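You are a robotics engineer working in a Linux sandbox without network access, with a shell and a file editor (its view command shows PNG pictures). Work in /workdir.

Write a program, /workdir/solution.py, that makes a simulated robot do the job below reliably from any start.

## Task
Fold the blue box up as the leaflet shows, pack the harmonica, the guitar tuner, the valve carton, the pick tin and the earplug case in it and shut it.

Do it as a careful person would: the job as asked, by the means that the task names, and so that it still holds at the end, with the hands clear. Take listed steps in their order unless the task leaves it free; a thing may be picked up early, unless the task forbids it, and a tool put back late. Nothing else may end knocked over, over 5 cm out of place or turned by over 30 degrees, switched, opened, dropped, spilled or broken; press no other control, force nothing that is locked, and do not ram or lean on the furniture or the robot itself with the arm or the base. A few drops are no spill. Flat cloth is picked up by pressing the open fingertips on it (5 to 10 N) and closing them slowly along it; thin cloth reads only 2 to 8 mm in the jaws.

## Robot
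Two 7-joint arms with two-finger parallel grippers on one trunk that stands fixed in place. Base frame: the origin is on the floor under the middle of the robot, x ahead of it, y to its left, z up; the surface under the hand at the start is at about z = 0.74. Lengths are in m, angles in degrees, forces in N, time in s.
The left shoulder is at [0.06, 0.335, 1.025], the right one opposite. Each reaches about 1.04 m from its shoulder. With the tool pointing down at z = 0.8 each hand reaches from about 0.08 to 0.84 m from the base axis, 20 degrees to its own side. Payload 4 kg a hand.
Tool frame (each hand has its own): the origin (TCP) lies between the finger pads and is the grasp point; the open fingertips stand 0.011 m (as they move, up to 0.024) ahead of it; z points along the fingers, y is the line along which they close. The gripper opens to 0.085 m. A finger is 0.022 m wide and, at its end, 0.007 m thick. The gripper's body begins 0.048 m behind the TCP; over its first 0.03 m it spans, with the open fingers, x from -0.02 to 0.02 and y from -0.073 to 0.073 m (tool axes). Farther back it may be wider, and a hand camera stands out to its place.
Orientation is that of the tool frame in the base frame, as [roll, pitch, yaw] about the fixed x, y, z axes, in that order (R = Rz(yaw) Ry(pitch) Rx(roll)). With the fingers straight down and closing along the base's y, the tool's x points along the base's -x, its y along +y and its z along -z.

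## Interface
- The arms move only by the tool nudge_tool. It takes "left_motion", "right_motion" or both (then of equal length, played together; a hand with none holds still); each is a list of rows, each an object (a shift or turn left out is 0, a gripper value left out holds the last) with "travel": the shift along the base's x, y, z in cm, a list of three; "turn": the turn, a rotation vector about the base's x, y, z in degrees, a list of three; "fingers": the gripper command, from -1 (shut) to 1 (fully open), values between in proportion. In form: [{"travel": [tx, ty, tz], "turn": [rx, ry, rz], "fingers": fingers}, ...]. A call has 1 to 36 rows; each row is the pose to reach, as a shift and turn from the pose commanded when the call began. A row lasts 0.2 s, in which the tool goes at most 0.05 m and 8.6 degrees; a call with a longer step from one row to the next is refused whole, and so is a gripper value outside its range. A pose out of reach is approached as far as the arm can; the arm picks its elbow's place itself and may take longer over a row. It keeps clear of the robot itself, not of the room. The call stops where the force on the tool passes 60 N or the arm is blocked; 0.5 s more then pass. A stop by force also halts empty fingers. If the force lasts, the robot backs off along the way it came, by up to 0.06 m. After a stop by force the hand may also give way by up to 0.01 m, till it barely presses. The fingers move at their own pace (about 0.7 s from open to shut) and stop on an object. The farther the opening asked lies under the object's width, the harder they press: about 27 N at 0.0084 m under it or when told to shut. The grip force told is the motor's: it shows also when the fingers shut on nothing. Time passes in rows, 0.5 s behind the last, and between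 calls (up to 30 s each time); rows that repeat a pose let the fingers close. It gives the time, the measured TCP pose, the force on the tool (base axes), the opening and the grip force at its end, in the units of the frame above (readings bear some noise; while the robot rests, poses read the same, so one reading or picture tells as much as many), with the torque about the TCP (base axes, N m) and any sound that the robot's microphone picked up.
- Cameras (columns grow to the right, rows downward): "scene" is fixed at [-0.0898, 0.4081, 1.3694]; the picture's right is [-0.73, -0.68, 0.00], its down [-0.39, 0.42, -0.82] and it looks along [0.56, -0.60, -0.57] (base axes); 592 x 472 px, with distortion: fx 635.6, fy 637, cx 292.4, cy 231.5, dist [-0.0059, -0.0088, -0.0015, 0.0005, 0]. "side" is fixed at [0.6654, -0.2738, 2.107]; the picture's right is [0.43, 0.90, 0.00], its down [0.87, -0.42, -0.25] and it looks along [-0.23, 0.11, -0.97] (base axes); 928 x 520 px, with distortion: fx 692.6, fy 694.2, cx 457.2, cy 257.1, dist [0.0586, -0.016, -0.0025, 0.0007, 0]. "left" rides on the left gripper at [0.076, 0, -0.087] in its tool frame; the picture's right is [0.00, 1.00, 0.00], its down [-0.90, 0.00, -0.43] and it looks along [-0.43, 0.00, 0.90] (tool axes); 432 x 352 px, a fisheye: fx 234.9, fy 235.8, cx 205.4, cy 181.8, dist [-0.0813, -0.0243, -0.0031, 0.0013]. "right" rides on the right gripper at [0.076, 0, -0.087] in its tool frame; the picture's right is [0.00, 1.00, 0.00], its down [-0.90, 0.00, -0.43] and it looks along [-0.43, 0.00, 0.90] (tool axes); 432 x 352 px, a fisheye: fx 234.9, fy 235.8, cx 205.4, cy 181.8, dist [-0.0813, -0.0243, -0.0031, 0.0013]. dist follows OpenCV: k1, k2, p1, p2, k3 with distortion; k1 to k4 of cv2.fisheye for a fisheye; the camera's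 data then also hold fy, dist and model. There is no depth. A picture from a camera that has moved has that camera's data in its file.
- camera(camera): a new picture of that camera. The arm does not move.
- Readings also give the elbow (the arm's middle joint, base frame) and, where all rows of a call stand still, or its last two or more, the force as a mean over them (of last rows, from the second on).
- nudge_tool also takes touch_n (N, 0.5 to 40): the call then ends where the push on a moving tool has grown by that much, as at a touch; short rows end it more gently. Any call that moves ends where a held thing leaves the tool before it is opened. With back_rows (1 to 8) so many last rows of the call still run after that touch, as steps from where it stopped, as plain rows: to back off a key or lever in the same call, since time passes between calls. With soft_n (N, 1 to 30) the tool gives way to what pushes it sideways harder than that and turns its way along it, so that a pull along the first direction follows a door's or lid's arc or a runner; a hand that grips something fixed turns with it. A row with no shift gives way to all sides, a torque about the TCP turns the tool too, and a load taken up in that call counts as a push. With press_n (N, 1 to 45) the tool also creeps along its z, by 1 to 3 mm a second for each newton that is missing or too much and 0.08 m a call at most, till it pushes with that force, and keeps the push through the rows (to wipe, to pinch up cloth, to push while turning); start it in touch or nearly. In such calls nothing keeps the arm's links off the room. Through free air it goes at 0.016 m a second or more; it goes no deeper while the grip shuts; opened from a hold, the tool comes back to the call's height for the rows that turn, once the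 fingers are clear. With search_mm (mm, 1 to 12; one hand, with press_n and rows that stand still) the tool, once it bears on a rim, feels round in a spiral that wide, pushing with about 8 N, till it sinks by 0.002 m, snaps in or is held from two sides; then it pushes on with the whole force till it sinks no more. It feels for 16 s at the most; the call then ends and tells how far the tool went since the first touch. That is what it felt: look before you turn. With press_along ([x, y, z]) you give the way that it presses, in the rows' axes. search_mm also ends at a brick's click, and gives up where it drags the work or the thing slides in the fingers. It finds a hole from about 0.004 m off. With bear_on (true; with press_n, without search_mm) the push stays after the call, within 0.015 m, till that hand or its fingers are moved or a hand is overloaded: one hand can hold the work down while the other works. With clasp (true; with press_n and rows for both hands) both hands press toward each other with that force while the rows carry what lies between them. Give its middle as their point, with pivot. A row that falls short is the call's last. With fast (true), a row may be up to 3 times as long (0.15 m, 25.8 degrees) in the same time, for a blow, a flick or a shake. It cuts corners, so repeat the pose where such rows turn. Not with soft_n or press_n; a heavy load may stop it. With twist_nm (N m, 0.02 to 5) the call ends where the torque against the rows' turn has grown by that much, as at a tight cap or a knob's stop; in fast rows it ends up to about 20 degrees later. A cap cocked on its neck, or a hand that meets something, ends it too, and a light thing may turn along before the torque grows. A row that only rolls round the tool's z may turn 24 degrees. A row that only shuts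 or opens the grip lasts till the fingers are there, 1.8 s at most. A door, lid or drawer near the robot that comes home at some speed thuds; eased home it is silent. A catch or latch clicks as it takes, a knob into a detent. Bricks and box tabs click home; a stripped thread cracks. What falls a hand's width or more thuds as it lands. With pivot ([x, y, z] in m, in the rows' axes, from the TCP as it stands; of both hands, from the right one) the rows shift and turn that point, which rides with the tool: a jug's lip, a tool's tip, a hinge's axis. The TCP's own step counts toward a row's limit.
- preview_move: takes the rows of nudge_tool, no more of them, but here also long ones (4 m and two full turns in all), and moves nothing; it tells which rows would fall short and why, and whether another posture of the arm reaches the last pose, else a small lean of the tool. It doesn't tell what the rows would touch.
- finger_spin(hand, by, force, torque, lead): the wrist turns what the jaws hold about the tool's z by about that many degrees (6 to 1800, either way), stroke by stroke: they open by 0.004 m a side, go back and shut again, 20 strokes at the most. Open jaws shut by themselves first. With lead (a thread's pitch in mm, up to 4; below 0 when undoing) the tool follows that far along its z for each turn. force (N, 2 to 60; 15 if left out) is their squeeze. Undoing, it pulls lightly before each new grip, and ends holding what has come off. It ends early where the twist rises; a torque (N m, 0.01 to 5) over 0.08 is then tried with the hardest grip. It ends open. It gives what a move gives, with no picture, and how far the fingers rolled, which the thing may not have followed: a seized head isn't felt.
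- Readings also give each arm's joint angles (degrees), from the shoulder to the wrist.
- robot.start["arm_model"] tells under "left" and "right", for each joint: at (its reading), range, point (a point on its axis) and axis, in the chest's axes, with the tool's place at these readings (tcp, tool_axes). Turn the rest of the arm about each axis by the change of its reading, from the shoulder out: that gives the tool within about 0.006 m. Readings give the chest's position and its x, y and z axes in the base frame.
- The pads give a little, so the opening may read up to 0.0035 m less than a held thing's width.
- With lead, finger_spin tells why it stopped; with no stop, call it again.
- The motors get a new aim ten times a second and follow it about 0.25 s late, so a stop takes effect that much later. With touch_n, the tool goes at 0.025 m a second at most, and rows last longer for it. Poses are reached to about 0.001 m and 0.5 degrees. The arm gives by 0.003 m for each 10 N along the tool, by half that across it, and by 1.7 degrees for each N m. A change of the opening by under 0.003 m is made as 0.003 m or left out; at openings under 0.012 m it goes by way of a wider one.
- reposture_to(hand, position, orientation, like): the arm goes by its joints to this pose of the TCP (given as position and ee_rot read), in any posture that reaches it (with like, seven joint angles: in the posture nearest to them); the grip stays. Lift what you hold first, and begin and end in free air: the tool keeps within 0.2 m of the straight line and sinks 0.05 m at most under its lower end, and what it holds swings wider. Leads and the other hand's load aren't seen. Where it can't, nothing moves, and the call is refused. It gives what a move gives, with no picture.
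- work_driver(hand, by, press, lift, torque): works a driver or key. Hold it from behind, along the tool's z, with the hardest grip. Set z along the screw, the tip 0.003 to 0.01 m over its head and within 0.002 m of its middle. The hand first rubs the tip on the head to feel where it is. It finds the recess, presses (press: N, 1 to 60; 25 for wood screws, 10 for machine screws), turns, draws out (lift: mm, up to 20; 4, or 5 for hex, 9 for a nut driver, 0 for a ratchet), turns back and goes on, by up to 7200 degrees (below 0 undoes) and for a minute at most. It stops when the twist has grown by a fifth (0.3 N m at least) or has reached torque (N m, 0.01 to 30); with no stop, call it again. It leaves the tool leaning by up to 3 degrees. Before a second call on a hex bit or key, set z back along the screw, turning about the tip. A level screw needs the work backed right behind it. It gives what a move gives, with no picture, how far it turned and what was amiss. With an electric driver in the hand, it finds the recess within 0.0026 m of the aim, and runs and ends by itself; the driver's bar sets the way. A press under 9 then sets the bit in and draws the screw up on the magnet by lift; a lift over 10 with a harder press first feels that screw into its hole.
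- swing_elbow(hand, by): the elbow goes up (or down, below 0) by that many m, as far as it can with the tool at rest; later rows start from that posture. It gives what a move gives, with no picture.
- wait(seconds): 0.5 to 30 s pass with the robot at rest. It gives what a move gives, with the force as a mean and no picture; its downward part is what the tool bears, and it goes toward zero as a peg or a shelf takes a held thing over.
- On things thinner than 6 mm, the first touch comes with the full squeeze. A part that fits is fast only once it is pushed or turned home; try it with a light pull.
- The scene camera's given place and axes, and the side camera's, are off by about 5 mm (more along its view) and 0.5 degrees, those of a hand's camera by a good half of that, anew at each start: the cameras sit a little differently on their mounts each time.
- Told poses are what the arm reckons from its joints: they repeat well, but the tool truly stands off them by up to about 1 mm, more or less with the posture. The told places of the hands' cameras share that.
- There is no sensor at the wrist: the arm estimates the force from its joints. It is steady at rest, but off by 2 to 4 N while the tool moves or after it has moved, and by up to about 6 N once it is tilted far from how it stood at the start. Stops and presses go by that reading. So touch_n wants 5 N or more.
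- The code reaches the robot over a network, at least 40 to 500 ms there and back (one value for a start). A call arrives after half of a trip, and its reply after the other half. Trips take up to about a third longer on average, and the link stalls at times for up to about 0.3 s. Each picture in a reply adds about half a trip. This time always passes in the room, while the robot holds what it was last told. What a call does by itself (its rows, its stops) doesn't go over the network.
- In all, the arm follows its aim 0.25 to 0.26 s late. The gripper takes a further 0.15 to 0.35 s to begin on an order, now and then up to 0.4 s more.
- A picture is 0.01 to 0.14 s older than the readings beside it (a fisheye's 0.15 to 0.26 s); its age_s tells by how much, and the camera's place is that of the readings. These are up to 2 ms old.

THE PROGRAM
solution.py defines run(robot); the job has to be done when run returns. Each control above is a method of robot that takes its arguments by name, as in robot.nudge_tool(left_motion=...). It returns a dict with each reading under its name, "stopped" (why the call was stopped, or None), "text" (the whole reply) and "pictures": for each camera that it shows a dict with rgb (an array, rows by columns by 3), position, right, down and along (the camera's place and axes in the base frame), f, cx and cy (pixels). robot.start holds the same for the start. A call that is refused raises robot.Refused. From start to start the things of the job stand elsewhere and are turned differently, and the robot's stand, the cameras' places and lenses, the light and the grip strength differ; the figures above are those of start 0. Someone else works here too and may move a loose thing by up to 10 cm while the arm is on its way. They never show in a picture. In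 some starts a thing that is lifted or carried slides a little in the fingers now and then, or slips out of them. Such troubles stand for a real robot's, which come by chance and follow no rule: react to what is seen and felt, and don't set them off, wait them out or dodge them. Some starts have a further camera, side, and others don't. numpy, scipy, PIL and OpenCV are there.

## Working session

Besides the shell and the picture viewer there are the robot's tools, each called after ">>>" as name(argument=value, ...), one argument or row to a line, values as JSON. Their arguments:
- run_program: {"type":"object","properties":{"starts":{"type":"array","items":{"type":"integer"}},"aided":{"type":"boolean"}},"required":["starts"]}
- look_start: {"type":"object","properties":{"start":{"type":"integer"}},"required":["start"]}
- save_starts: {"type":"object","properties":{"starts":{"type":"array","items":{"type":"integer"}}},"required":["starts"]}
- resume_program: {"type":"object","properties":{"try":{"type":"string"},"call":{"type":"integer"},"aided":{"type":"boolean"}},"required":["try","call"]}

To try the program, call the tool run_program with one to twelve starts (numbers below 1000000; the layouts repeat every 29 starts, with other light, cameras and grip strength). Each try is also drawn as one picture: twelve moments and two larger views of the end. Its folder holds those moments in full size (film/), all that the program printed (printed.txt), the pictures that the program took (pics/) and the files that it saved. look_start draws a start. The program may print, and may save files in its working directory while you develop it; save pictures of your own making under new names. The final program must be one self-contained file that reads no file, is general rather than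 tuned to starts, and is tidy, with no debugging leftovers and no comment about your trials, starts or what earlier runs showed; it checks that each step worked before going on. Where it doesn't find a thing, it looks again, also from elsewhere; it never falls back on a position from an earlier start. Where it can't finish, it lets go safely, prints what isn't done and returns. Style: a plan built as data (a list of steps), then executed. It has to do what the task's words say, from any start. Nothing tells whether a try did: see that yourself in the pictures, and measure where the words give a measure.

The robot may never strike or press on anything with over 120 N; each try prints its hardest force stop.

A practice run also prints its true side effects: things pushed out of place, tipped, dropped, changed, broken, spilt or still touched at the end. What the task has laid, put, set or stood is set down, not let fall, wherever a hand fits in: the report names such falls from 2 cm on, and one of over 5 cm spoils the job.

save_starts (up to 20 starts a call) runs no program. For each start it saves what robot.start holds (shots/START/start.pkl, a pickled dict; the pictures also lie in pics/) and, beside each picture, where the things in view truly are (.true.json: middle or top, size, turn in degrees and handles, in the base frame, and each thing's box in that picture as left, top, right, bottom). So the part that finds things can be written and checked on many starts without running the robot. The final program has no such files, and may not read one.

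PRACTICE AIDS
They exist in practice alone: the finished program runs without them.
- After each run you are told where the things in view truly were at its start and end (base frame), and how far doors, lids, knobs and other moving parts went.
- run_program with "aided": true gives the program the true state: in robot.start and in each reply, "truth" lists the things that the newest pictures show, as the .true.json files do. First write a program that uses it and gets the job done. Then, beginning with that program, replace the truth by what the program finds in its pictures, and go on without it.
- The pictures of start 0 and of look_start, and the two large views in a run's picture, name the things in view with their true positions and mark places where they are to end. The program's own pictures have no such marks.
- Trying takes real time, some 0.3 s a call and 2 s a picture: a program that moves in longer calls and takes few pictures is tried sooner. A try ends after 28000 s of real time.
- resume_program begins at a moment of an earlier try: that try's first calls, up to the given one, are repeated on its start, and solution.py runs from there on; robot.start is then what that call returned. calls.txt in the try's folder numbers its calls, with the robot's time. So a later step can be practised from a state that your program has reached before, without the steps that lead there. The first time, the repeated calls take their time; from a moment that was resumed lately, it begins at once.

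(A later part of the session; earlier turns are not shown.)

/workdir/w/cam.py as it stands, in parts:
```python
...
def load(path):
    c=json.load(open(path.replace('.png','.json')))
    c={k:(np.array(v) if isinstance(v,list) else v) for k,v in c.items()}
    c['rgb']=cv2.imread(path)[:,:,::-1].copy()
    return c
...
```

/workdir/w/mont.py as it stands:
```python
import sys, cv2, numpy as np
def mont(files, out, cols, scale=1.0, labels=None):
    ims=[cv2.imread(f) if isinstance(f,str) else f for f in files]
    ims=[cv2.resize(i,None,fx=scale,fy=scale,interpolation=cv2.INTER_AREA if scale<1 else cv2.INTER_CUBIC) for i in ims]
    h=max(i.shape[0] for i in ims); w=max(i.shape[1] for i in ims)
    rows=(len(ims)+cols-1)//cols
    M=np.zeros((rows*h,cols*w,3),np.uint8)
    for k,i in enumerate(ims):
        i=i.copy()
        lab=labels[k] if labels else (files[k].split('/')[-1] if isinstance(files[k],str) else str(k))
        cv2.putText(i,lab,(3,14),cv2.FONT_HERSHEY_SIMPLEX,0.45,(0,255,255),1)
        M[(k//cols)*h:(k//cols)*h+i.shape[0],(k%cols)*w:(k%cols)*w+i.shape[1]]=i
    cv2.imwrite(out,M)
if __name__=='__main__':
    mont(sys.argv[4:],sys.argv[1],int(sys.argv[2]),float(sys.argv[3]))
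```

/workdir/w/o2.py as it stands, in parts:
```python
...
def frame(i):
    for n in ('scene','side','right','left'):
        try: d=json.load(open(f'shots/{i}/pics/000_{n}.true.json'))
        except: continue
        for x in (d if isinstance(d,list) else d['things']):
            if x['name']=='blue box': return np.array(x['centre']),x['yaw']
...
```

```bash
cd /workdir; cat w/m3_job.py; cat w/dev.py; cat solution.py
```

```text
# ---------------------------------------------------------------------------- the job

BOARD = 3.2
SAFE_HEIGHT = 110.0
HOME = {LEFT: (vec(480, 200, 990), (-15, 28, -45, 82, 20, 76, 60)),
        RIGHT: (vec(480, -230, 990), (-20, 28, -50, 85, 22, 76, 60))}


class Job:
    def __init__(self, robot):
        self.rig = Rig(robot)
        self.arms = self.rig.arms
        self.box = None
        self.table = {LEFT: 739.5, RIGHT: 739.3}

    # -- motion in the box frame

    def tip(self, hand):
        return self.box.local(self.arms[hand].tip)

    def aim(self, hand):
        return self.box.local(self.arms[hand].aim_tip)

    def axes(self, hand):
        return self.box.axes.T @ self.arms[hand].aim_axes

    def force(self, hand):
        return self.arms[hand].force @ self.box.axes

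    def reachable(self, hand, tip, axes, about=None):
        about = None if about is None else self.box.axes @ about
        return self.box.axes.T @ self.arms[hand].within_reach(self.box.world(tip), self.box.axes @ axes, about)

    def go(self, paths, step=45.0, **options):
        def placed(tip, axes=None, opening=None):
            return (None if tip is None else self.box.world(tip),
                    None if axes is None else self.box.axes @ axes, opening)
        return self.rig.move({hand: [placed(*w) for w in path] for hand, path in paths.items()}, step, **options)

    def over(self, hand, tip, axes, opening=0.0, height=SAFE_HEIGHT):
        """A path that rises, crosses above the box and comes down to the given pose."""
        poses = []
        for spot, tool in ((self.aim(hand), self.axes(hand)), (tip, axes)):
            spot = vec(spot[0], spot[1], max(spot[2], height))
            poses.append((spot, self.reachable(hand, spot, tool)))
        middle, tool = self.arms[hand].halfway(*((self.box.world(s), self.box.axes @ t) for s, t in poses))
        return [poses[0], (self.box.local(middle), self.box.axes.T @ tool, opening), poses[1], (tip, axes)]

    def home(self):
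        for hand, (tip, joints) in HOME.items():
            self.rig.reposture(hand, tip, upright(-Y if hand == LEFT else Y), joints)

    def hold_path(self, hand, spot, axes):
        axes = self.reachable(hand, vec(*spot, BOARD), axes)
        return self.over(hand, vec(*spot, BOARD + 8 + tip_drop(axes)), axes)

    def give(self, hand, force):
        return self.arms[hand].give(self.box.axes @ force) @ self.box.axes

    def bear(self, hand, force, height=BOARD):
        """Presses the fingertips down on what lies at the given height."""
        idle, tip = self.force(hand)[2], self.aim(hand)
        tip[2] = height + tip_drop(self.axes(hand))
        give = self.give(hand, Z)
        force = min(force, 29.0 / np.linalg.norm(give))
        self.go({hand: [(tip,), (tip - give * force,)]}, step=6)
        if self.force(hand)[2] - idle < 0.6 * force:
            raise Failed("nothing bears the hand")

    def press_edge(self, hand, edge, out, force):
        """Slides the fingertip along the table against a panel's cut edge until it pushes hard enough.

        Returns how far the aim then lies from the edge, and the force that the idle arm reads.
        """
        spot = edge + corner_offset(self.axes(hand), out)
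        self.go({hand: [(spot + out * 7 + Z * 3,)]}, step=15)
        idle = self.force(hand)
        down, inward = -self.give(hand, Z * 7), -self.give(hand, out)
        self.go({hand: [(spot + out * 7 + down,), (spot + down,), (spot + down + inward * force - out * 2,)]}, step=4)
        for _ in range(4):
            missing = force - (self.force(hand) - idle) @ out
            if missing < 2.0:
                break
            self.go({hand: [(self.aim(hand) + (inward - out * 0.2) * missing,)]}, step=5)
        return self.aim(hand) - down - spot, idle

    def lift_edge(self, hand, hinge, out, length, axes, first=32):
        """Raises a flat panel to 60 degrees by friction on its cut edge.

        The first, short lift sets the crease, so that in the second the finger stands well under the edge.
        """
        edge = hinge + out * length
        for _ in range(4):
            strain, idle = self.press_edge(hand, edge, out, 15.0)
            arc = [hinge + out * length * cos(a) + Z * length * sin(a) + strain for a in np.linspace(0, first, 5)[1:]]
            self.go({hand: self.corner_path(hand, arc, axes, out)}, step=9)
            lifted = (self.force(hand) - idle) @ out > 4.0
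            self.go({hand: [(self.tip(hand) + out * 18,)]})
            if lifted:
                break
        strain, _ = self.press_edge(hand, edge, out, 8.0)
        return [hinge + out * length * cos(a) + Z * length * (sin(a) - sin(10))
                + strain * np.interp(a, (25, 60), (1, 0.4)) for a in (15, 22, 30, 40, 50, 60)]

    def corner_path(self, hand, points, axes, out):
        """Waypoints that carry the fingers' leading lower edge through the points."""
        path = []
        for point in points:
            tool = self.reachable(hand, point, axes, about=out)
            path.append((point + corner_offset(tool, out), tool))
        return path

    def fold_flap(self, hand, hinge, out, length, angle, seconds, axes):
        lift = self.lift_edge(hand, hinge, out, length, axes)
        radius = length - 12
        over = [hinge + Z * BOARD / 2 + radius * (out * cos(a) + Z * sin(a))
                + (BOARD / 2 - 3.5) * (out * sin(a) - Z * cos(a)) for a in np.linspace(90, angle, 6)]
        self.go({hand: self.corner_path(hand, lift, axes, out)}, step=7)
        self.go({hand: self.corner_path(hand, over, axes, out)}, step=10)
        self.rig.wait(seconds)
        self.go({hand: self.corner_path(hand, over[-2::-2] + [hinge + out * 20 + Z * (length + 10)], axes, out)}, step=20)

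    def edge_path(self, hand, hinge, out, length, axes):
        return self.over(hand, *self.corner_path(hand, [hinge + out * (length + 7) + Z * 8], axes, out)[0])

    def fold_ear(self, hand, sx, sy, angle, seconds, axes):
        hinge = vec(96.6 * sx, 78.2 * sy, 22)
        axes = self.reachable(hand, hinge, axes)

        def spot(a, clear=0.0):
            along, normal = vec(-sx * sin(a), sy * cos(a), 0), vec(sx * cos(a), sy * sin(a), 0)
            half = FINGER_HALF_WIDTH * abs(axes[:, 0] @ normal) + FINGER_THICKNESS * abs(axes[:, 1] @ normal)
            return hinge + along * 38 + normal * (BOARD / 2 + half + clear)
        self.go({hand: self.over(hand, spot(0, 22), axes, height=80)})
        self.go({hand: [(spot(a),) for a in np.linspace(0, angle, 11)]}, step=14)
        self.rig.wait(seconds)
        self.go({hand: [(spot(a),) for a in np.linspace(angle, 65, 5)[1:]] + [(spot(65) + Z * 55,)]}, step=25)

    def nudge_side(self, hand, sx, axes):
        out = X * sx
        spot = lambda x: self.corner_path(hand, [vec(x * sx, -20, 32)], axes, out)[0]
        self.go({hand: self.over(hand, *spot(118), height=80) + [spot(104)]})
        self.go({hand: [spot(94)] * 6 + [spot(108)]}, step=6)

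    def crease_roll(self, hand, axes, seconds=8):
        hinge, length = vec(0, -138.5, 0), 54.0

        def follow(points, step):
            self.go({hand: self.corner_path(hand, [vec(0, *p) for p in points], axes, -Y)}, step=step)
        strain, _ = self.press_edge(hand, hinge - Y * length, -Y, 14.0)
        arc = [hinge + length * (Z * sin(a) - Y * cos(a)) + strain for a in range(4, 53, 4)]
        self.go({hand: self.corner_path(hand, arc, axes, -Y)}, step=4.5)
        self.go({hand: [(self.tip(hand) - Y * 32,)] + self.corner_path(hand, [hinge - Y * (length + 5) + Z * 2], axes, -Y)}, step=25)
        follow(((-185, 3), (-177, 15), (-169, 22), (-162, 25)), 8)
        follow(((-153, 20), (-146, 12)), 6)
        for point in ((-137, 12), (-131, 22), (-126, 25), (-122, 19), (-120, 6)):
            follow([point], 5)
        self.rig.wait(seconds)
        follow(((-128, 18), (-138, 22), (-152, 20)), 12)

    def raise_front(self, hand, axes, seconds=6):
        hinge, length = vec(0, -81.6, 0), 58.5
        strain, _ = self.press_edge(hand, hinge - Y * length, -Y, 11.0)
        for part in ((5, 12, 20), (30, 45), (60, 75, 86)):
            arc = [hinge + np.interp(a, (0, 50), (length, 53)) * (Z * sin(a) - Y * cos(a)) - Z * np.interp(a, (0, 55, 80), (0, 0, 10))
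                   + strain * np.interp(a, (20, 60, 80), (1, 0.3, 0)) for a in part]
            self.go({hand: self.corner_path(hand, arc, axes, -Y)}, step=6)
        self.rig.wait(seconds)
        self.go({hand: self.corner_path(hand, [vec(0, -135, 35)], axes, -Y)}, step=15)

    def jaws(self, outer, inner, x_axis):
        across = inner - outer
        return ((outer + inner) / 2, upright(x_axis, (0, -np.degrees(np.arctan2(across[2], across[1])))),
                np.linalg.norm(across))

    def roll_front(self, hand, x_axis):
        wide = FULL_OPENING * vec(0, cos(45), sin(45))
        start = vec(0, -128, 22)
        self.go({hand: self.over(hand, *self.jaws(start, start + wide, x_axis), height=130)})
        up = [vec(0, -81.6, 1.6) + 38 * vec(0, -cos(a), sin(a)) for a in (45, 60, 75, 88)]
        self.go({hand: [self.jaws(o, o + wide, x_axis) for o in up]}, step=10)
        for outer_z, roll in ((40, 85), (40, 100), (38, 120), (34, 145), (28, 165)):
            self.go({hand: [self.jaws(vec(0, -82.5, outer_z), on_inner_wall(90, roll, 32, 0), x_axis)]}, step=8)
        self.go({hand: [(vec(0, -78, 24), upright(x_axis), 0.0)] * 4}, step=8)

    def lift_lid(self, hand, angle, seconds):
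        def pose(back, flap, radius):
            return on_lid(back, 0, LID, 0) + radius * toward(back + flap), upright(-X, (0, 90 - back - flap))
        self.go({hand: self.over(hand, *pose(0, 98, 62), opening=30.0, height=90) + [pose(0, 98, 20)]})
        self.go({hand: [(None, None, 0.0)]})
        self.go({hand: [pose(a, np.interp(a, (0, angle), (98, 92)), 20) for a in np.linspace(0, angle, 9)[1:]]}, step=15)
        self.rig.wait(seconds)
        self.go({hand: [pose(a, 98, 20) for a in np.linspace(angle, angle / 2, 4)[1:]]}, step=15)
        self.go({hand: [(None, None, 30.0)]})
        self.go({hand: [pose(angle / 2, 98, 65)]})

    def lid_pose(self, back, lid, clear=0.0, overlap=24.0):
        if back + lid < 90:
            spot = on_lid(back, lid, LID, 0) + Y * BOARD / 2 - Z * overlap
        else:
            spot = on_lid(back, lid, LID - overlap, BOARD / 2)
        return spot + Y * (FINGER_HALF_WIDTH + clear), upright(Y)

    def wing_poses(self, back, lid, wing, clear=0.0):
        paths = {}
        for hand, sx in ((LEFT, -1), (RIGHT, 1)):
            out = X * sx
            spot = on_lid(back, lid, 112, -30 * sin(wing)) + out * (92 + 30 * cos(wing) + BOARD / 2 + clear)
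            axes = self.reachable(hand, spot, upright(-X, (8 * sx, -20 if hand == LEFT else 0)), about=X)
            paths[hand] = (spot + corner_offset(axes, out) * (1, 1, 0) - Z * 2, axes)
        return paths


LID = 153.2


def toward(angle):
    return Y * cos(angle) + Z * sin(angle)


def on_lid(back, lid, radius, off):
    """A point off the lid's middle plane, for given angles of the back wall and the lid."""
    return vec(0, 81.6, BOARD / 2) + 53.2 * toward(back) + radius * toward(back + lid) + off * toward(back + lid - 90)


def on_inner_wall(wall, roll, radius, clear):
    """A point off the inner wall's outer face, for given angles of the front wall and the roll."""
    def along(angle):
        return Z * sin(angle) - Y * cos(angle)
    return (vec(0, -81.6, BOARD / 2) + 53 * along(wall) + 6.8 * along(wall + roll / 2) + radius * along(wall + roll)
            + (BOARD / 2 + clear) * along(wall + roll - 90))


def tip_drop(axes):
    """How far the closed fingers' lowest corner lies under the middle of their tip."""
    return FINGER_HALF_WIDTH * abs(axes[2, 0]) + 4.0 * abs(axes[2, 1])


def corner_offset(axes, out):
    """From the closed fingers' lower edge that faces against `out` to the middle of their tip."""
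    return out * FINGER_HALF_WIDTH * abs(axes[:, 0] @ out) + Z * tip_drop(axes)
"""development harness: builds the program from its parts, logs, saves and restores state"""
import pickle, os, sys, time, types, glob, numpy as np
np.set_printoptions(precision=1,suppress=True,linewidth=200)
def build():
    src=''.join(open(f).read() for f in sorted(glob.glob('/workdir/w/m[0-9]_*.py')))
    m=types.ModuleType('M'); sys.modules['M']=m; exec(compile(src,'/workdir/w/built.py','exec'),m.__dict__)
    open('/workdir/w/built.py','w').write(src); return m
M=build()
def key(o): return '/workdir/w/states/%.1f_%s.pkl'%(o['t'],'_'.join('%.1f'%x for x in o['left_joint angles'][:3]+o['right_joint angles'][:3]))
def nearest(o):
    v=lambda f:np.array([float(x) for x in os.path.basename(f)[:-4].split('_')])
    want=v(key(o)); fs=glob.glob('/workdir/w/states/*.pkl'); d=[np.abs((v(f)-want)*[.1,1,1,1,1,1,1]).sum() for f in fs]
    if min(d)>1.0: print('STATE MISMATCH',min(d))
    return fs[int(np.argmin(d))]
class Spy:
    def __init__(s,robot):
        s.r=robot; s.start=robot.start; s.Refused=robot.Refused; s.n=0; s.T={}; s.fresh=set(); s.job=None; s.last=robot.start; s.log=[]; s.verbose=True; s.skip=(); s.note(robot.start); s.t0=time.time()
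    def note(s,o):
        t=o.get('truth')
        if t is None: return
        s.fresh=set()
        for x in t: s.T[x['name']]=x; s.fresh.add(x['name'])
    def ang(s,skip=()):
        return ' '.join(f"{''.join(w[0] for w in n[9:].split()) if len(n[9:].split())>1 else n[9:]}={t['now']:.0f}" for n,t in sorted(s.T.items()) if n.startswith('blue box') and 'now' in t and n in s.fresh and abs(t['now'])>0.6 and not any(k in n for k in s.skip))
    def __getattr__(s,name):
        def f(**kw):
            o=getattr(s.r,name)(**kw); s.n+=1; s.note(o); j=s.job
            if 'left_position' in o: s.last=o
            if name!='camera' and 'left_position' in o and j is not None and j.box is not None:
                hs=[h for h in M.HANDS if h+'_motion' in kw]
                txt=''
                for h in hs:
                    a=j.arms[h]; a.read(o)
                    txt+=f" {h[0].upper()}{j.tip(h)} F{np.round(j.force(h)).astype(int)}"+(f" w{a.opening:.1f}" if a.opening>0.5 else '')
                b=s.T.get('blue box')
                if b and 'blue box' in s.fresh: txt+=f" box{j.box.local(np.array(b['centre'])*1000)[:2]}{M.wrap(b['yaw']-j.box.yaw):.0f}"+(f"/tilt{b['tilt']}" if b['tilt'] else '')
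                if hs and o['right_elbow'][1]<-0.45: txt+=f" ELB{o['right_elbow'][1]:.2f}"
                extra=[l[:110] for l in o['text'].split('\n') if l and not l.startswith(('stops so far','hardest press','t:','left_','right_','chest','left joints','right joints'))]
                if s.verbose or extra: print(f"{s.n}",txt,s.ang(),*extra,flush=True)
                s.log.append((name,kw,{k:v for k,v in o.items() if k not in('pictures','text')},{h:(j.arms[h].aim_tcp,j.arms[h].aim_axes) for h in M.HANDS}))
            return o
        return f
    def true_frame(s):
        b=s.T['blue box']; c=np.array(b['centre'])*1000; yaw=b['yaw']
        A=[];B=[]
        for n,p in (('back wall',(0,81.6)),('front wall',(0,-81.6)),('left side',(-96.6,0)),('right side',(96.6,0))):
            if 'blue box '+n in s.fresh: A.append(p); B.append(np.array(s.T['blue box '+n]['pivot'][:2])*1000)
        if len(A)>=3:
            A=np.array(A+[(0,0)]);B=np.array(B+[c[:2]]);a=A-A.mean(0);b=B-B.mean(0)
            y=np.degrees(np.arctan2((a[:,0]*b[:,1]-a[:,1]*b[:,0]).sum(),(a*b).sum())); yaw=np.clip(M.wrap(y-yaw),-.5,.5)+yaw
            c[:2]=B.mean(0)-M.turn(M.Z,yaw)[:2,:2]@A.mean(0)
        return M.Frame([c[0],c[1],740.],yaw)
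    def mark(s,label):
        j=s.job; j.rig.robot=None
        pickle.dump((j,s.n,label),open(key(s.last),'wb')); j.rig.robot=s
        print(f"== {label}: call {s.n} t={s.last['t']:.0f} wall={time.time()-s.t0:.0f}",s.ang(),flush=True)
        pickle.dump(s.log,open('log.pkl','wb'))
def begin(robot):
    s=Spy(robot)
    if robot.start['t']>0:
        j,s.n,label=pickle.load(open(nearest(robot.start),'rb')); j.rig.robot=s; print('resumed after',label)
        st=pickle.load(open('/workdir/shots/1/start.pkl','rb'))
        for h,a in j.arms.items():
            if not hasattr(a,'model'): a.model=st['arm_model'][h]
    else:
        j=M.Job(s); label=None
    s.job=j
    return s,j,label
import sys; sys.path.insert(0,'/workdir/w')
from dev import *
globals().update({k:v for k,v in M.__dict__.items() if not k.startswith('__')})
def run(robot):
    s,j,label=begin(robot); s.skip=('ear','side','front wall','inner','wall top')
    def look(): s.camera(camera='side'); j.box=s.true_frame()
    def both(seq,step): 
        P=[j.wing_poses(*a) for a in seq]; assert not j.go({h:[p[h] for p in P] for h in HANDS},step=step)
    look(); s.verbose=False
    P=j.wing_poses(47,26,44,25)
    j.go({RIGHT:j.over(RIGHT,*P[RIGHT],height=225)})
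    j.go({LEFT:j.over(LEFT,*P[LEFT],height=225)}); s.verbose=True
    both([(47,26,44,0),(47,26,60),(47,26,80),(47,26,96)],6); s.camera(camera='scene')
    both([(56,33,96),(65,40,96)],12); both([(74,46,96),(82,52,96)],12); both([(85,58,96),(87,62,96)],8); both([(87,70,96)],8)
    s.camera(camera='scene'); s.camera(camera='side'); s.mark('in')
    both([(87,70,90,6)],4); j.rig.wait(3)
    j.go({RIGHT:[(j.aim(RIGHT)+vec(5,0,90),)],LEFT:[(j.aim(LEFT)+vec(-5,0,90),),(vec(-100,-200,150),)]})
    j.go({RIGHT:j.over(RIGHT,*j.lid_pose(88,62),height=140)})
    j.go({RIGHT:[j.lid_pose(89,a) for a in (68,74,80,86,90)]},step=5); j.rig.wait(20)
    j.go({RIGHT:[(j.aim(RIGHT)+Z*70,)]},step=10); s.camera(camera='right'); s.camera(camera='side')
    for k in range(2): j.rig.wait(10)
    s.camera(camera='scene');s.mark('shut')
```

```bash
cd /workdir; ls runs; ls shots/1 shots/1/pics 2>/dev/null; python3 - <<'E'
import json,glob
f=glob.glob('shots/1/**/*side*.true.json',recursive=True)[0]
d=json.load(open(f))
for t in (d if isinstance(d,list) else d.get('things',d)): print(t)
E
cat w/p.sh; cat w/cam.py; cat w/o2.py
```

```text
003_start0
004_start0
005_start0
006_start0
007_start0
008_start0
009_start0
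010_start0
011_start0
012_start0
013_start1
014_start1
015_start1
016_start1
017_start1
018_start1
019_start1
020_start1
021_start1
022_start1
023_start1
024_start1
025_start1
026_start1
027_start1
028_start1
029_start1
030_start1
031_start1
032_start1
033_start1
034_start1
035_start1
036_start1
037_start1
shots/1:
pics
start.pkl

shots/1/pics:
000_left.json
000_left.png
000_left.true.json
000_right.json
000_right.png
000_right.true.json
000_scene.json
000_scene.png
000_scene.true.json
000_side.json
000_side.png
000_side.true.json
{'name': 'blue box', 'centre': [0.434, -0.176, 0.741], 'size': [0.193, 0.163, 0.003], 'yaw': -176.0, 'tilt': 0, 'foot_top_z': [0.74, 0.743], 'box': [452, 158, 562, 265]}
{'name': 'harmonica', 'centre': [0.406, 0.305, 0.749], 'size': [0.102, 0.028, 0.019], 'yaw': 7.0, 'tilt': 0, 'foot_top_z': [0.74, 0.759], 'box': [268, 268, 300, 320]}
{'name': 'blue box inside', 'top': [0.434, -0.178, 0.743], 'size': [0.166, 0.126], 'yaw': -176.0}
{'name': 'guitar tuner', 'centre': [0.484, 0.14, 0.748], 'size': [0.07, 0.036, 0.017], 'yaw': -130.0, 'tilt': 0, 'foot_top_z': [0.74, 0.757], 'box': [335, 220, 373, 248]}
{'name': 'valve carton', 'centre': [0.27, 0.057, 0.752], 'size': [0.07, 0.025, 0.025], 'yaw': -149.0, 'tilt': 0, 'foot_top_z': [0.74, 0.765], 'box': [406, 300, 442, 334]}
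{'name': 'pick tin', 'centre': [0.391, 0.123, 0.749], 'size': [0.059, 0.041, 0.018], 'yaw': -12.0, 'tilt': 0, 'foot_top_z': [0.74, 0.758], 'box': [363, 256, 386, 287]}
{'name': 'earplug case', 'centre': [0.267, 0.257, 0.749], 'size': [0.048, 0.034, 0.019], 'yaw': -154.0, 'tilt': 0, 'foot_top_z': [0.74, 0.759], 'box': [311, 338, 341, 367]}
{'name': 'orange t-shirt', 'centre': [0.615, 0.445, 0.778], 'corners': [[0.52, 0.454, 0.746], [0.67, 0.364, 0.747], [0.71, 0.413, 0.78], [0.583, 0.553, 0.747]], 'top_z': 0.857, 'own_corners': [[0.603, 0.426, 0.745], [0.612, 0.477, 0.746], [0.585, 0.533, 0.745], [0.676, 0.395, 0.745]], 'lies_open': 0.18, 'neck': [0.608, 0.47, 0.813], 'box': [153, 169, 240, 264]}
{'name': 'card tray', 'centre': [0.615, 0.455, 0.762], 'size': [0.24, 0.21, 0.045], 'yaw': -90.0, 'tilt': 0, 'foot_top_z': [0.74, 0.785], 'box': [138, 154, 258, 274]}
{'name': 'blue box front wall', 'centre': [0.426, -0.068, 0.741], 'moves': 'turns', 'axis': [1.0, 0.07, 0.0], 'pivot': [0.428, -0.095, 0.741], 'now': -0.0, 'shut_open': [90.0, 0.0], 'box': [429, 185, 490, 276]}
{'name': 'blue box wall top', 'centre': [0.424, -0.038, 0.741], 'moves': 'turns', 'axis': [1.0, 0.07, 0.0], 'pivot': [0.424, -0.042, 0.741], 'now': -0.0, 'shut_open': [90.0, 0.0], 'box': [427, 195, 464, 275]}
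{'name': 'folded orange t-shirt', 'centre': [0.363, 0.49, 0.771], 'size': [0.189, 0.229, 0.021], 'yaw': -89.0, 'tilt': 0, 'foot_top_z': [0.761, 0.782], 'box': [132, 282, 248, 388]}
{'name': 'blue box inner wall', 'centre': [0.422, -0.009, 0.741], 'handles': [[0.421, 0.009, 0.741]], 'moves': 'turns', 'axis': [1.0, 0.07, 0.0], 'pivot': [0.424, -0.035, 0.741], 'now': -0.0, 'shut_open': [90.0, 0.0], 'box': [405, 196, 462, 283]}
{'name': 'blue box left front ear', 'centre': [0.549, -0.06, 0.741], 'handles': [[0.537, -0.038, 0.741]], 'moves': 'turns', 'axis': [1.0, 0.07, 0.0], 'pivot': [0.552, -0.089, 0.741], 'now': -0.0, 'shut_open': [90.0, 0.0], 'box': [421, 164, 453, 194]}
{'name': 'blue box left side', 'centre': [0.557, -0.167, 0.741], 'moves': 'turns', 'axis': [0.07, -1.0, 0.0], 'pivot': [0.531, -0.169, 0.741], 'now': 0.0, 'shut_open': [90.0, 0.0], 'box': [444, 138, 521, 184]}
{'name': 'folded orange t-shirt', 'centre': [0.373, 0.495, 0.75], 'size': [0.189, 0.229, 0.021], 'yaw': -91.0, 'tilt': 0, 'foot_top_z': [0.738, 0.762], 'box': [206, 283, 244, 387]}
#!/bin/bash
# print the part of the newest run's log that the reply cuts off
d=$(ls -d /workdir/runs/*/ | tail -1); head -c -${1:-2900} $d/printed.txt | cut -c1-190
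import json, cv2, numpy as np
def load(path):
    c=json.load(open(path.replace('.png','.json')))
    c={k:(np.array(v) if isinstance(v,list) else v) for k,v in c.items()}
    c['rgb']=cv2.imread(path)[:,:,::-1].copy()
    return c
def project(c,P):
    P=np.asarray(P,float); d=P-c['position']
    x=d@c['right']; y=d@c['down']; z=d@c['along']
    k=c.get('dist'); 
    if c.get('model')=='fisheye':
        r=np.hypot(x,y); th=np.arctan2(r,z); t2=th*th
        s=th*(1+t2*(k[0]+t2*(k[1]+t2*(k[2]+t2*k[3]))))/np.maximum(r,1e-9)
        u,v=x*s,y*s; ok=th<1.25
    else:
        ok=z>0.01; z=np.maximum(z,0.01); a,b=x/z,y/z; r2=a*a+b*b
        if k is None: k=np.zeros(5)
        s=1+r2*(k[0]+r2*(k[1]+r2*k[4]))
        u=a*s+2*k[2]*a*b+k[3]*(r2+2*a*a); v=b*s+k[2]*(r2+2*b*b)+2*k[3]*a*b; ok&=r2<1.5
    return np.stack([u*c['f']+c['cx'],v*c.get('fy',c['f'])+c['cy']],-1),ok
def ortho(c,o,ex,ey,xr,yr,res):
    xs=np.arange(xr[0],xr[1],res); ys=np.arange(yr[1],yr[0],-res)
    P=np.asarray(o)+xs[None,:,None]*np.asarray(ex)+ys[:,None,None]*np.asarray(ey)
    uv,ok=project(c,P); uv[~ok]=-10
    return cv2.remap(c['rgb'],uv[...,0].astype('f4'),uv[...,1].astype('f4'),cv2.INTER_CUBIC)
def persp(c,f=500,w=900,h=700,flip=False):
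    s=-1 if flip else 1
    return ortho(c,c['position']+c['along'],s*c['right'],-s*c['down'],(-w/2/f,w/2/f),(-h/2/f,h/2/f),1/f)
import sys; sys.path.insert(0,'w')
from cam import *
import json
def frame(i):
    for n in ('scene','side','right','left'):
        try: d=json.load(open(f'shots/{i}/pics/000_{n}.true.json'))
        except: continue
        for x in (d if isinstance(d,list) else d['things']):
            if x['name']=='blue box': return np.array(x['centre']),x['yaw']
if __name__=='__main__':
  ims=[]
  for i,n in ((12,'side'),(26,'right')):
    c,yaw=frame(i); a=np.radians(yaw); ex=np.array([np.cos(a),np.sin(a),0]); ey=np.array([-np.sin(a),np.cos(a),0])
    im=ortho(load(f'shots/{i}/pics/000_{n}.png'),(c[0],c[1],0.7432),ey,-ex,(-0.22,0.36),(-0.17,0.17),0.0004)
    im=np.ascontiguousarray(np.clip(im*1.5,0,255).astype('u1')[:,:,::-1])
    for y in range(-200,360,20):
        u=int((y+220)/0.4); cv2.line(im,(u,0),(u,849),(0,255,255) if y%100==0 else (120,120,120),1); cv2.putText(im,str(y),(u,12),0,0.4,(0,0,255))
    for x in (-140,-120,-100,100,120,140):
        u=int((x+170)/0.4); cv2.line(im,(0,u),(1449,u),(120,120,120),1)
    ims.append(im)
  cv2.imwrite('w/a.png',np.vstack(ims))
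```

```bash
cd /workdir; cat runs/035_start1/printed.txt | tail -60; ls runs/035_start1 runs/035_start1/pics
```

```text
resumed after roll
142  R[155.2 225.7   4. ] F[ 1 -2 -1] box[-0.  -0.4]-0 
143  R[145.9 225.9  -0.4] F[14 -1  6] box[-1.  -0.3]1 
144  R[144.3 226.3  -0.4] F[13 -1  2] box[-2.  -0.3]1 
145  R[142.6 226.9  -0.4] F[15  0  4] box[-3.  -0.2]1 
146  R[123.9 228.9  25.9] F[ 1 -2  0] box[-3.  -0.2]1 rlw=6
147  R[142.2 228.   26.3] F[ 1 -3 -3] box[-3.  -0.2]1 rlw=6
148  R[154.9 225.8   3.5] F[ 3 -2  0] box[-3.  -0.2]1 rlw=6
149  R[141.  227.   -0.3] F[ 8 -1  4] box[-3.  -0.2]1 rlw=6
150  R[139.8 226.8  -0.4] F[17 -2  4] box[-4.  -0.2]1 rlw=6
151  R[127.3 227.4  26. ] F[12 -5  3] box[-4.  -0.2]2 rlw=44
152  R[145.1 227.   26.7] F[-1 -2  1] box[-4.  -0.2]2 rlw=17
153  R[154.2 225.6   3.2] F[ 1 -4 -1] box[-4.  -0.2]2 rlw=17
154  R[142.5 226.3  -0.3] F[ 4 -4  4] box[-4.  -0.2]2 rlw=17
155  R[137.1 227.4  -0.2] F[ 4 -2  3] box[-4.  -0.2]2 rlw=17
156  R[137.1 227.4  -0.3] F[ 9 -2  4] box[-4.  -0.2]2 rlw=17
157  R[120.8 226.3  30.5] F[ 5 -2 -1] box[-4.  -0.2]2 rlw=55
158  R[ 97.2 225.7  34.2] F[ 3 -2  2] box[-4.  -0.2]2 rlw=88
159  box[-4.  -0.2]2 rlw=88
160  R[122.9 225.5  55.3] F[ 2 -3  1] box[-4.  -0.2]2 rlw=46
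== wing: call 162 t=367 wall=45 rlw=46
166  R[-154.6  225.3    4.2] F[ 0 -2  2] box[ 0.4 -0.4]-0 rlw=46
167  R[-146.6  226.1   -0.7] F[-13  -4   5] box[0.4 0.6]-0 rlw=46
168  R[-145.7  226.4   -0.3] F[-14  -4   5] box[1.4 0.5]-0 rlw=46
169  R[-125.5  226.3   17.5] F[ 0 -3 -5] box[2.5 1.4]-0 llw=8 rlw=46
170  R[-143.3  226.2   17.5] F[ 1 -2  0] box[2.5 1.4]-0 llw=8 rlw=46
171  R[-155.   226.3    3.7] F[ 1 -3  1] box[2.5 1.4]-0 llw=8 rlw=46
172  R[-142.8  225.7   -0.4] F[-6 -3 10] box[2.5 1.4]-0 llw=8 rlw=46
173  R[-142.5  225.8   -0.5] F[-15  -3   8] box[2.5 1.4]-0 llw=7 rlw=46
174  R[-131.2  227.1   21.9] F[-11   0   1] box[4.5 1.2]-0 llw=39 rlw=46
175  R[-149.1  226.2   21.7] F[ 0  0 -1] box[3.5 1.3]-0 llw=15 rlw=46
176  R[-154.5  225.5    4. ] F[ 2 -3  1] box[3.5 1.3]-0 llw=15 rlw=46
177  R[-144.2  225.5   -0.5] F[-5 -2  6] box[3.5 1.3]-0 llw=15 rlw=46
178  R[-123.9  226.    30.2] F[-4 -2 -2] box[3.5 1.3]-0 llw=53 rlw=46
179  R[-98.  225.8  36.1] F[-4 -3  2] box[3.5 1.3]-0 llw=89 rlw=46
180  box[3.5 1.3]-0 llw=90 rlw=46
181  R[-122.9  225.7   55.5] F[ 1  0 -1] box[3.5 1.3]-0 llw=47 rlw=46
== wing: call 183 t=403 wall=89 llw=47 rlw=46
187  R[  0.2 350.2   3.9] F[ 1 -2 -1] box[-0.3  0.4]0 llw=47 rlw=46
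188  R[  0.3 342.6  -0.3] F[ 3 12  4] box[-0.4 -0.6]0 llw=47 rlw=46
189  R[  0.3 333.7  25.7] F[ 1 10  4] box[-0.5 -1.6]0 llw=47 lf=35 rlw=46
190  R[ -0.2 350.9  25.4] F[ 0 -2  2] box[-0.5 -1.6]0 llw=47 lf=12 rlw=46
191  R[  0.1 350.2   4.4] F[ 0 -1  0] box[-0.5 -1.6]0 llw=47 lf=12 rlw=46
192  R[  0.1 340.7  -0.5] F[2 4 4] box[-0.5 -1.6]0 llw=47 lf=12 rlw=46
193  R[  0.2 340.6  -0.6] F[2 7 4] box[-0.5 -1.6]0 llw=47 lf=12 rlw=46
194  R[  0.5 319.1  30. ] F[ 0  0 -1] box[-0.5 -1.6]0 llw=47 lf=61 rlw=46
195  R[ -0.4 269.4  17.6] F[0 0 3] box[-0.5 -1.6]0 llw=47 lf=150 rlw=46
196  box[-0.5 -1.6]0 llw=47 lf=152 rlw=46
197  R[  0.2 318.4  55.3] F[ 0 -1 -1] box[-0.5 -1.6]0 llw=47 lf=91 rlw=46
== wing: call 199 t=454 wall=156 llw=47 lf=91 rlw=46
204  R[  0.1 204.5 169.1] F[ 0 -6 -4] w3.2 box[ 0.3 -0.7]0/tilt1 bw=39 lid=10 lf=89 the right wrist leant on something, up to 10 N
205  box[ 0.3 -0.7]0/tilt1 bw=39 lid=10 lf=89 the right wrist leant on something, up to 12 N
206  R[ -0.5 258.2 103.1] F[ 1 -6 -1] w2.7 box[ 0.3 -0.7]0 lid=2 lf=97 the left wrist leant on something, up to 11 N
== lifted: call 209 t=481 wall=191 bw=13 lf=91
211  box[0.2 0.4]0 bw=13 lf=91 right hand out of reach, approached as far as the arm can: row 1
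== back: call 217 t=510 wall=237 bw=42 lf=91
220  box[0.7 1.3]0 llw=44 lid=49 lf=91 rlw=44
221  R[ -0.  223.3 136.7] F[ 0 -2  0] box[0.7 1.3]0 llw=44 lid=26 lf=91
222  L[  -0.7 -109.2  120.4] F[1 1 1] box[0.7 1.3]0 bw=47 llw=44 lid=26 lf=91 rlw=44
== dry: call 225 t=540 wall=308 bw=47 llw=44 lid=26 lf=91 rlw=44
runs/035_start1:
calls.txt
film
film.png
log.pkl
pics
printed.txt
solution.py

runs/035_start1/pics:
169_left.json
169_left.png
170_side.json
170_side.png
197_side.json
197_side.png
219_side.json
219_side.png
237_side.json
237_side.png
248_side.json
248_side.png
257_side.json
257_side.png
264_side.json
264_side.png
265_right.json
265_right.png
266_scene.json
266_scene.png
```

```bash
cd /workdir; python3 - <<'E'
import json,glob,sys,numpy as np
sys.path.insert(0,'w')
from o2 import frame
seen={}
for i in (1,12,26):
  c,yaw=frame(i); a=np.radians(yaw); R=np.array([[np.cos(a),np.sin(a),0],[-np.sin(a),np.cos(a),0],[0,0,1]])
  for f in glob.glob(f'shots/{i}/pics/*.true.json'):
    d=json.load(open(f))
    for t in (d if isinstance(d,list) else d.get('things',d)):
      if t['name'].startswith('blue box') and 'pivot' in t and t['name'] not in seen:
        seen[t['name']]=1
        L=lambda p:np.round(R@(np.array(p)-[c[0],c[1],.74])*1000)
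        print(t['name'],'c',L(t['centre']),'piv',L(t['pivot']),'h',[L(h) for h in t.get('handles',[])],t['shut_open'],[k for k in t if k not in('name','centre','pivot','handles','shut_open','box','now','axis','moves')])
E
ls runs/033_start1/pics; tail -25 runs/033_start1/printed.txt | cut -c1-170; tail -22 runs/037_start1/printed.txt | cut -c1-170
```

```text
blue box front wall c [   0. -108.    1.] piv [  0. -81.   1.] h [] [90.0, 0.0] []
blue box wall top c [   0. -138.    1.] piv [   1. -134.    1.] h [] [90.0, 0.0] []
blue box inner wall c [   0. -167.    1.] piv [   0. -141.    1.] h [array([   0., -185.,    1.])] [90.0, 0.0] []
blue box left front ear c [-123. -108.    1.] piv [-124.  -79.    1.] h [array([-112., -130.,    1.])] [90.0, 0.0] []
blue box left side c [-123.   -0.    1.] piv [-97.  -0.   1.] h [] [90.0, 0.0] []
blue box right side c [123.  -0.   1.] piv [96. -0.  1.] h [] [90.0, 0.0] []
blue box right front ear c [ 123. -108.    1.] piv [124. -78.   1.] h [array([ 119., -130.,    1.])] [90.0, 0.0] []
blue box back wall c [ -0. 108.   1.] piv [-0. 82.  1.] h [] [90.0, 0.0] []
blue box left back ear c [-123.  108.    1.] piv [-123.   78.    1.] h [array([-112.,  130.,    1.])] [90.0, 0.0] []
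298_scene.json
298_scene.png
299_side.json
299_side.png
305_side.json
305_side.png
312_side.json
312_side.png
313_scene.json
313_scene.png
316_side.json
316_side.png
318_side.json
318_side.png
320_scene.json
320_scene.png
resumed after back
255  R[  0.8 264.3 110.8] F[ 0 -5  1] box[1.1 0.3]-0 llw=96 lf=98 rlw=98
256  R[  0.8  67.3 181.6] F[ 1 -2  1] box[1.1 0.3]-0/tilt1 llw=96 lid=11 lf=98 rlw=98
257  R[  0.9   7.6 151.8] F[ 0 -1  0] box[0.1 0.3]-0 llw=96 lid=41 lf=98 rlw=98
== half: call 258 t=677 wall=18 llw=96 lid=41 lf=98 rlw=98
259  R[  1.  -12.6 130.4] F[-2 -1  0] box[0.1 0.3]-0 llw=96 lid=54 lf=98 rlw=98
260  R[  0.8 -23.8 111.2] F[ 0 -2  1] box[0.1 0.3]-0 llw=96 lid=64 lf=98 rlw=98
261  R[  1.2 -29.6  96.4] F[-3 -2  2] box[0.1 0.3]-0 llw=96 lid=71 lf=98 rlw=98
262  R[  0.6 -33.7  83.2] F[ 2 -1  1] box[0.1 0.3]-0 llw=96 lid=77 lf=98 rlw=98
263  R[  0.6 -35.8  70.8] F[ 2 -4  0] box[0.1 0.3]-0 llw=96 lid=83 lf=98 rlw=98
264  R[  0.3 -36.2  57. ] F[-1 -2  0] box[0.1 0.3]-0 llw=96 lid=89 lf=98 rlw=98
267  box[0.1 0.3]-0 llw=96 lid=89 lf=98 rlw=98
== down: call 267 t=696 wall=40 llw=96 lid=89 lf=98 rlw=98
268  R[  0.7 -37.   68. ] F[ 0 -4  0] box[0.1 0.3]-0 llw=96 lid=85 lf=98 rlw=98
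270  R[  0.9 197.3 156.3] F[ 2 -3 -1] box[0.1 0.3]-0 lid=55 lf=98 rlw=98
272  box[-0.5 -0.4]-0 lid=55 lf=98 rlw=98
resumed after dry
229  L[-103.6  121.7  154.7] F[-3  0  0] R[101.9 121.7 153.8] F[ 6 -1  1] box[-6.8 -2.5]-1 bw=45 llw=98 lid=25 lf=91 rlw=88
231  L[-103.1   46.7  148.9] F[-2  1  2] R[101.8  45.9 148.3] F[ 5 -2  3] box[ -7.5 -41.6]-2 bw=47 llw=100 lid=41 lf=91 rlw=87
232  L[-102.6   -9.9  113.5] F[-2  2  2] R[101.8 -10.3 111.6] F[ 4 -3  2] box[ -7.5 -40.6]-3 llw=102 lid=61 lf=91 rlw=85
233  L[-103.   -25.9   86.2] F[-2  0  2] R[101.6 -26.8  84.5] F[ 4 -1  1] box[ -4.1 -34.8]-5 llw=91 lid=57 lf=91 rlw=88
234  L[-102.1  -29.5   69. ] F[0 1 0] R[101.8 -30.5  69.3] F[ 6 -2  2] box[ -2.9 -32.9]-4 llw=91 lid=56 lf=91 rlw=85
== in: call 236 t=558 wall=31 llw=91 lid=56 lf=91 rlw=85
237  L[-110.7  -30.4   68.4] F[1 2 1] R[109.3 -30.5  68.5] F[ 2 -1  0] box[ -0.9 -33. ]-4 llw=84 lid=56 lf=91 rlw=84
238  box[ -0.9 -33. ]-4 llw=84 lid=56 lf=91 rlw=84
239  L[ -99.2 -199.5  150. ] F[1 0 0] R[115.1 -30.7 158.7] F[ 2 -2  0] box[ -0.9 -33. ]-4 bw=68 llw=84 lid=56 lf=91 rlw=84
240  R[ -0.2 -17.4 120.7] F[ 0 -4  1] box[-93.4  -8.4]6 bw=68 llw=84 lid=55 lf=94 rlw=84
241  R[  0.7 -36.3  59.1] F[ 0 -3  0] box[-94.6 -10.4]5 bw=68 lid=55 lf=100 rlw=83
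242  box[-95.6 -10.3]5 bw=70 lid=49 lf=95 rlw=50
243  R[  0.5 -36.1 128.9] F[ 1 -3  1] box[-93.2 -19.5]-0 bw=45 lid=28 lf=92 rlw=50
246  box[-93.2 -19.5]-0 bw=45 lid=28 lf=92 rlw=50
247  box[-93.2 -19.5]-0 bw=45 lid=28 lf=92 rlw=50
== shut: call 248 t=618 wall=117 bw=45 lid=28 lf=92 rlw=50
```

```bash
cd /workdir; python3 - <<'E'
import json,glob,sys,numpy as np
sys.path.insert(0,'w')
from o2 import frame
seen={}
for i in range(29):
  c,yaw=frame(i); a=np.radians(yaw); R=np.array([[np.cos(a),np.sin(a),0],[-np.sin(a),np.cos(a),0],[0,0,1]])
  for f in glob.glob(f'shots/{i}/pics/*.true.json'):
    d=json.load(open(f))
    for t in (d if isinstance(d,list) else d.get('things',d)):
      if t['name'].startswith('blue box') and 'pivot' in t and t['name'] not in seen:
        seen[t['name']]=1
        L=lambda p:np.round(R@(np.array(p)-[c[0],c[1],.74])*1000)
        print(t['name'],'c',L(t['centre']),'piv',L(t['pivot']),'h',[L(h) for h in t.get('handles',[])],t['shut_open'],[k for k in t if k not in('name','centre','pivot','handles','shut_open','box','now','axis','moves')])
import pickle
L=pickle.load(open('runs/033_start1/log.pkl','rb'))
names={}
for n,kw,o,a in L:
    for t in o.get('truth') or []:
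        if 'lid' in t['name'] or 'back wall' in t['name']: names[t['name']]=t
for t in names.values(): print(t)
E
ls pics | head; python3 w/mont.py w/a.png 2 1.3 runs/033_start1/pics/313_scene.png runs/033_start1/pics/320_scene.png
```

```text
blue box back wall c [ -0. 109.   1.] piv [ 0. 82.  1.] h [] [90.0, 0.0] []
blue box left side c [-122.   -1.    1.] piv [-96.  -0.   1.] h [] [90.0, 0.0] []
blue box left back ear c [-123.  107.    1.] piv [-124.   78.    1.] h [array([-112.,  130.,    1.])] [90.0, 0.0] []
blue box right side c [123.   1.   1.] piv [97.  1.  1.] h [] [90.0, 0.0] []
blue box front wall c [   1. -108.    1.] piv [  0. -81.   1.] h [] [90.0, 0.0] []
blue box right back ear c [123. 108.   1.] piv [124.  79.   1.] h [array([119., 131.,   1.])] [90.0, 0.0] []
blue box lid c [ -1. 211.   1.] piv [  0. 134.   1.] h [] [90.0, 0.0] []
blue box left front ear c [-122. -109.    1.] piv [-123.  -78.    1.] h [array([-112., -130.,    1.])] [90.0, 0.0] []
blue box wall top c [   0. -138.    1.] piv [   1. -134.    1.] h [] [90.0, 0.0] []
blue box inner wall c [   0. -167.    1.] piv [   0. -141.    1.] h [array([   0., -185.,    1.])] [90.0, 0.0] []
blue box right front ear c [ 123. -109.    1.] piv [124. -78.   1.] h [array([ 119., -131.,    1.])] [90.0, 0.0] []
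blue box left lid wing c [-112.  216.    1.] piv [-92. 211.   1.] h [array([-129.,  228.,    1.])] [90.0, 0.0] []
blue box right lid wing c [111. 216.   1.] piv [ 91. 212.   1.] h [array([128., 228.,   1.])] [90.0, 0.0] []
{'name': 'blue box lid flap', 'centre': [0.444, -0.113, 0.775], 'handles': [[0.444, -0.115, 0.76]], 'moves': 'turns', 'axis': [-1.0, -0.04, 0.0], 'pivot': [0.444, -0.111, 0.796], 'now': 98.0, 'shut_open': [90.0, 0.0]}
{'name': 'blue box lid', 'centre': [0.447, -0.187, 0.795], 'moves': 'turns', 'axis': [-1.0, -0.04, 0.0], 'pivot': [0.45, -0.264, 0.794], 'now': 88.8, 'shut_open': [90.0, 0.0]}
{'name': 'blue box right lid wing', 'centre': [0.357, -0.187, 0.775], 'handles': [[0.359, -0.174, 0.759]], 'moves': 'turns', 'axis': [0.04, -1.0, -0.01], 'pivot': [0.355, -0.19, 0.795], 'now': 97.8, 'shut_open': [90.0, 0.0]}
{'name': 'blue box left lid wing', 'centre': [0.536, -0.18, 0.775], 'handles': [[0.534, -0.167, 0.759]], 'moves': 'turns', 'axis': [-0.04, 1.0, 0.01], 'pivot': [0.539, -0.183, 0.795], 'now': 96.3, 'shut_open': [90.0, 0.0]}
```

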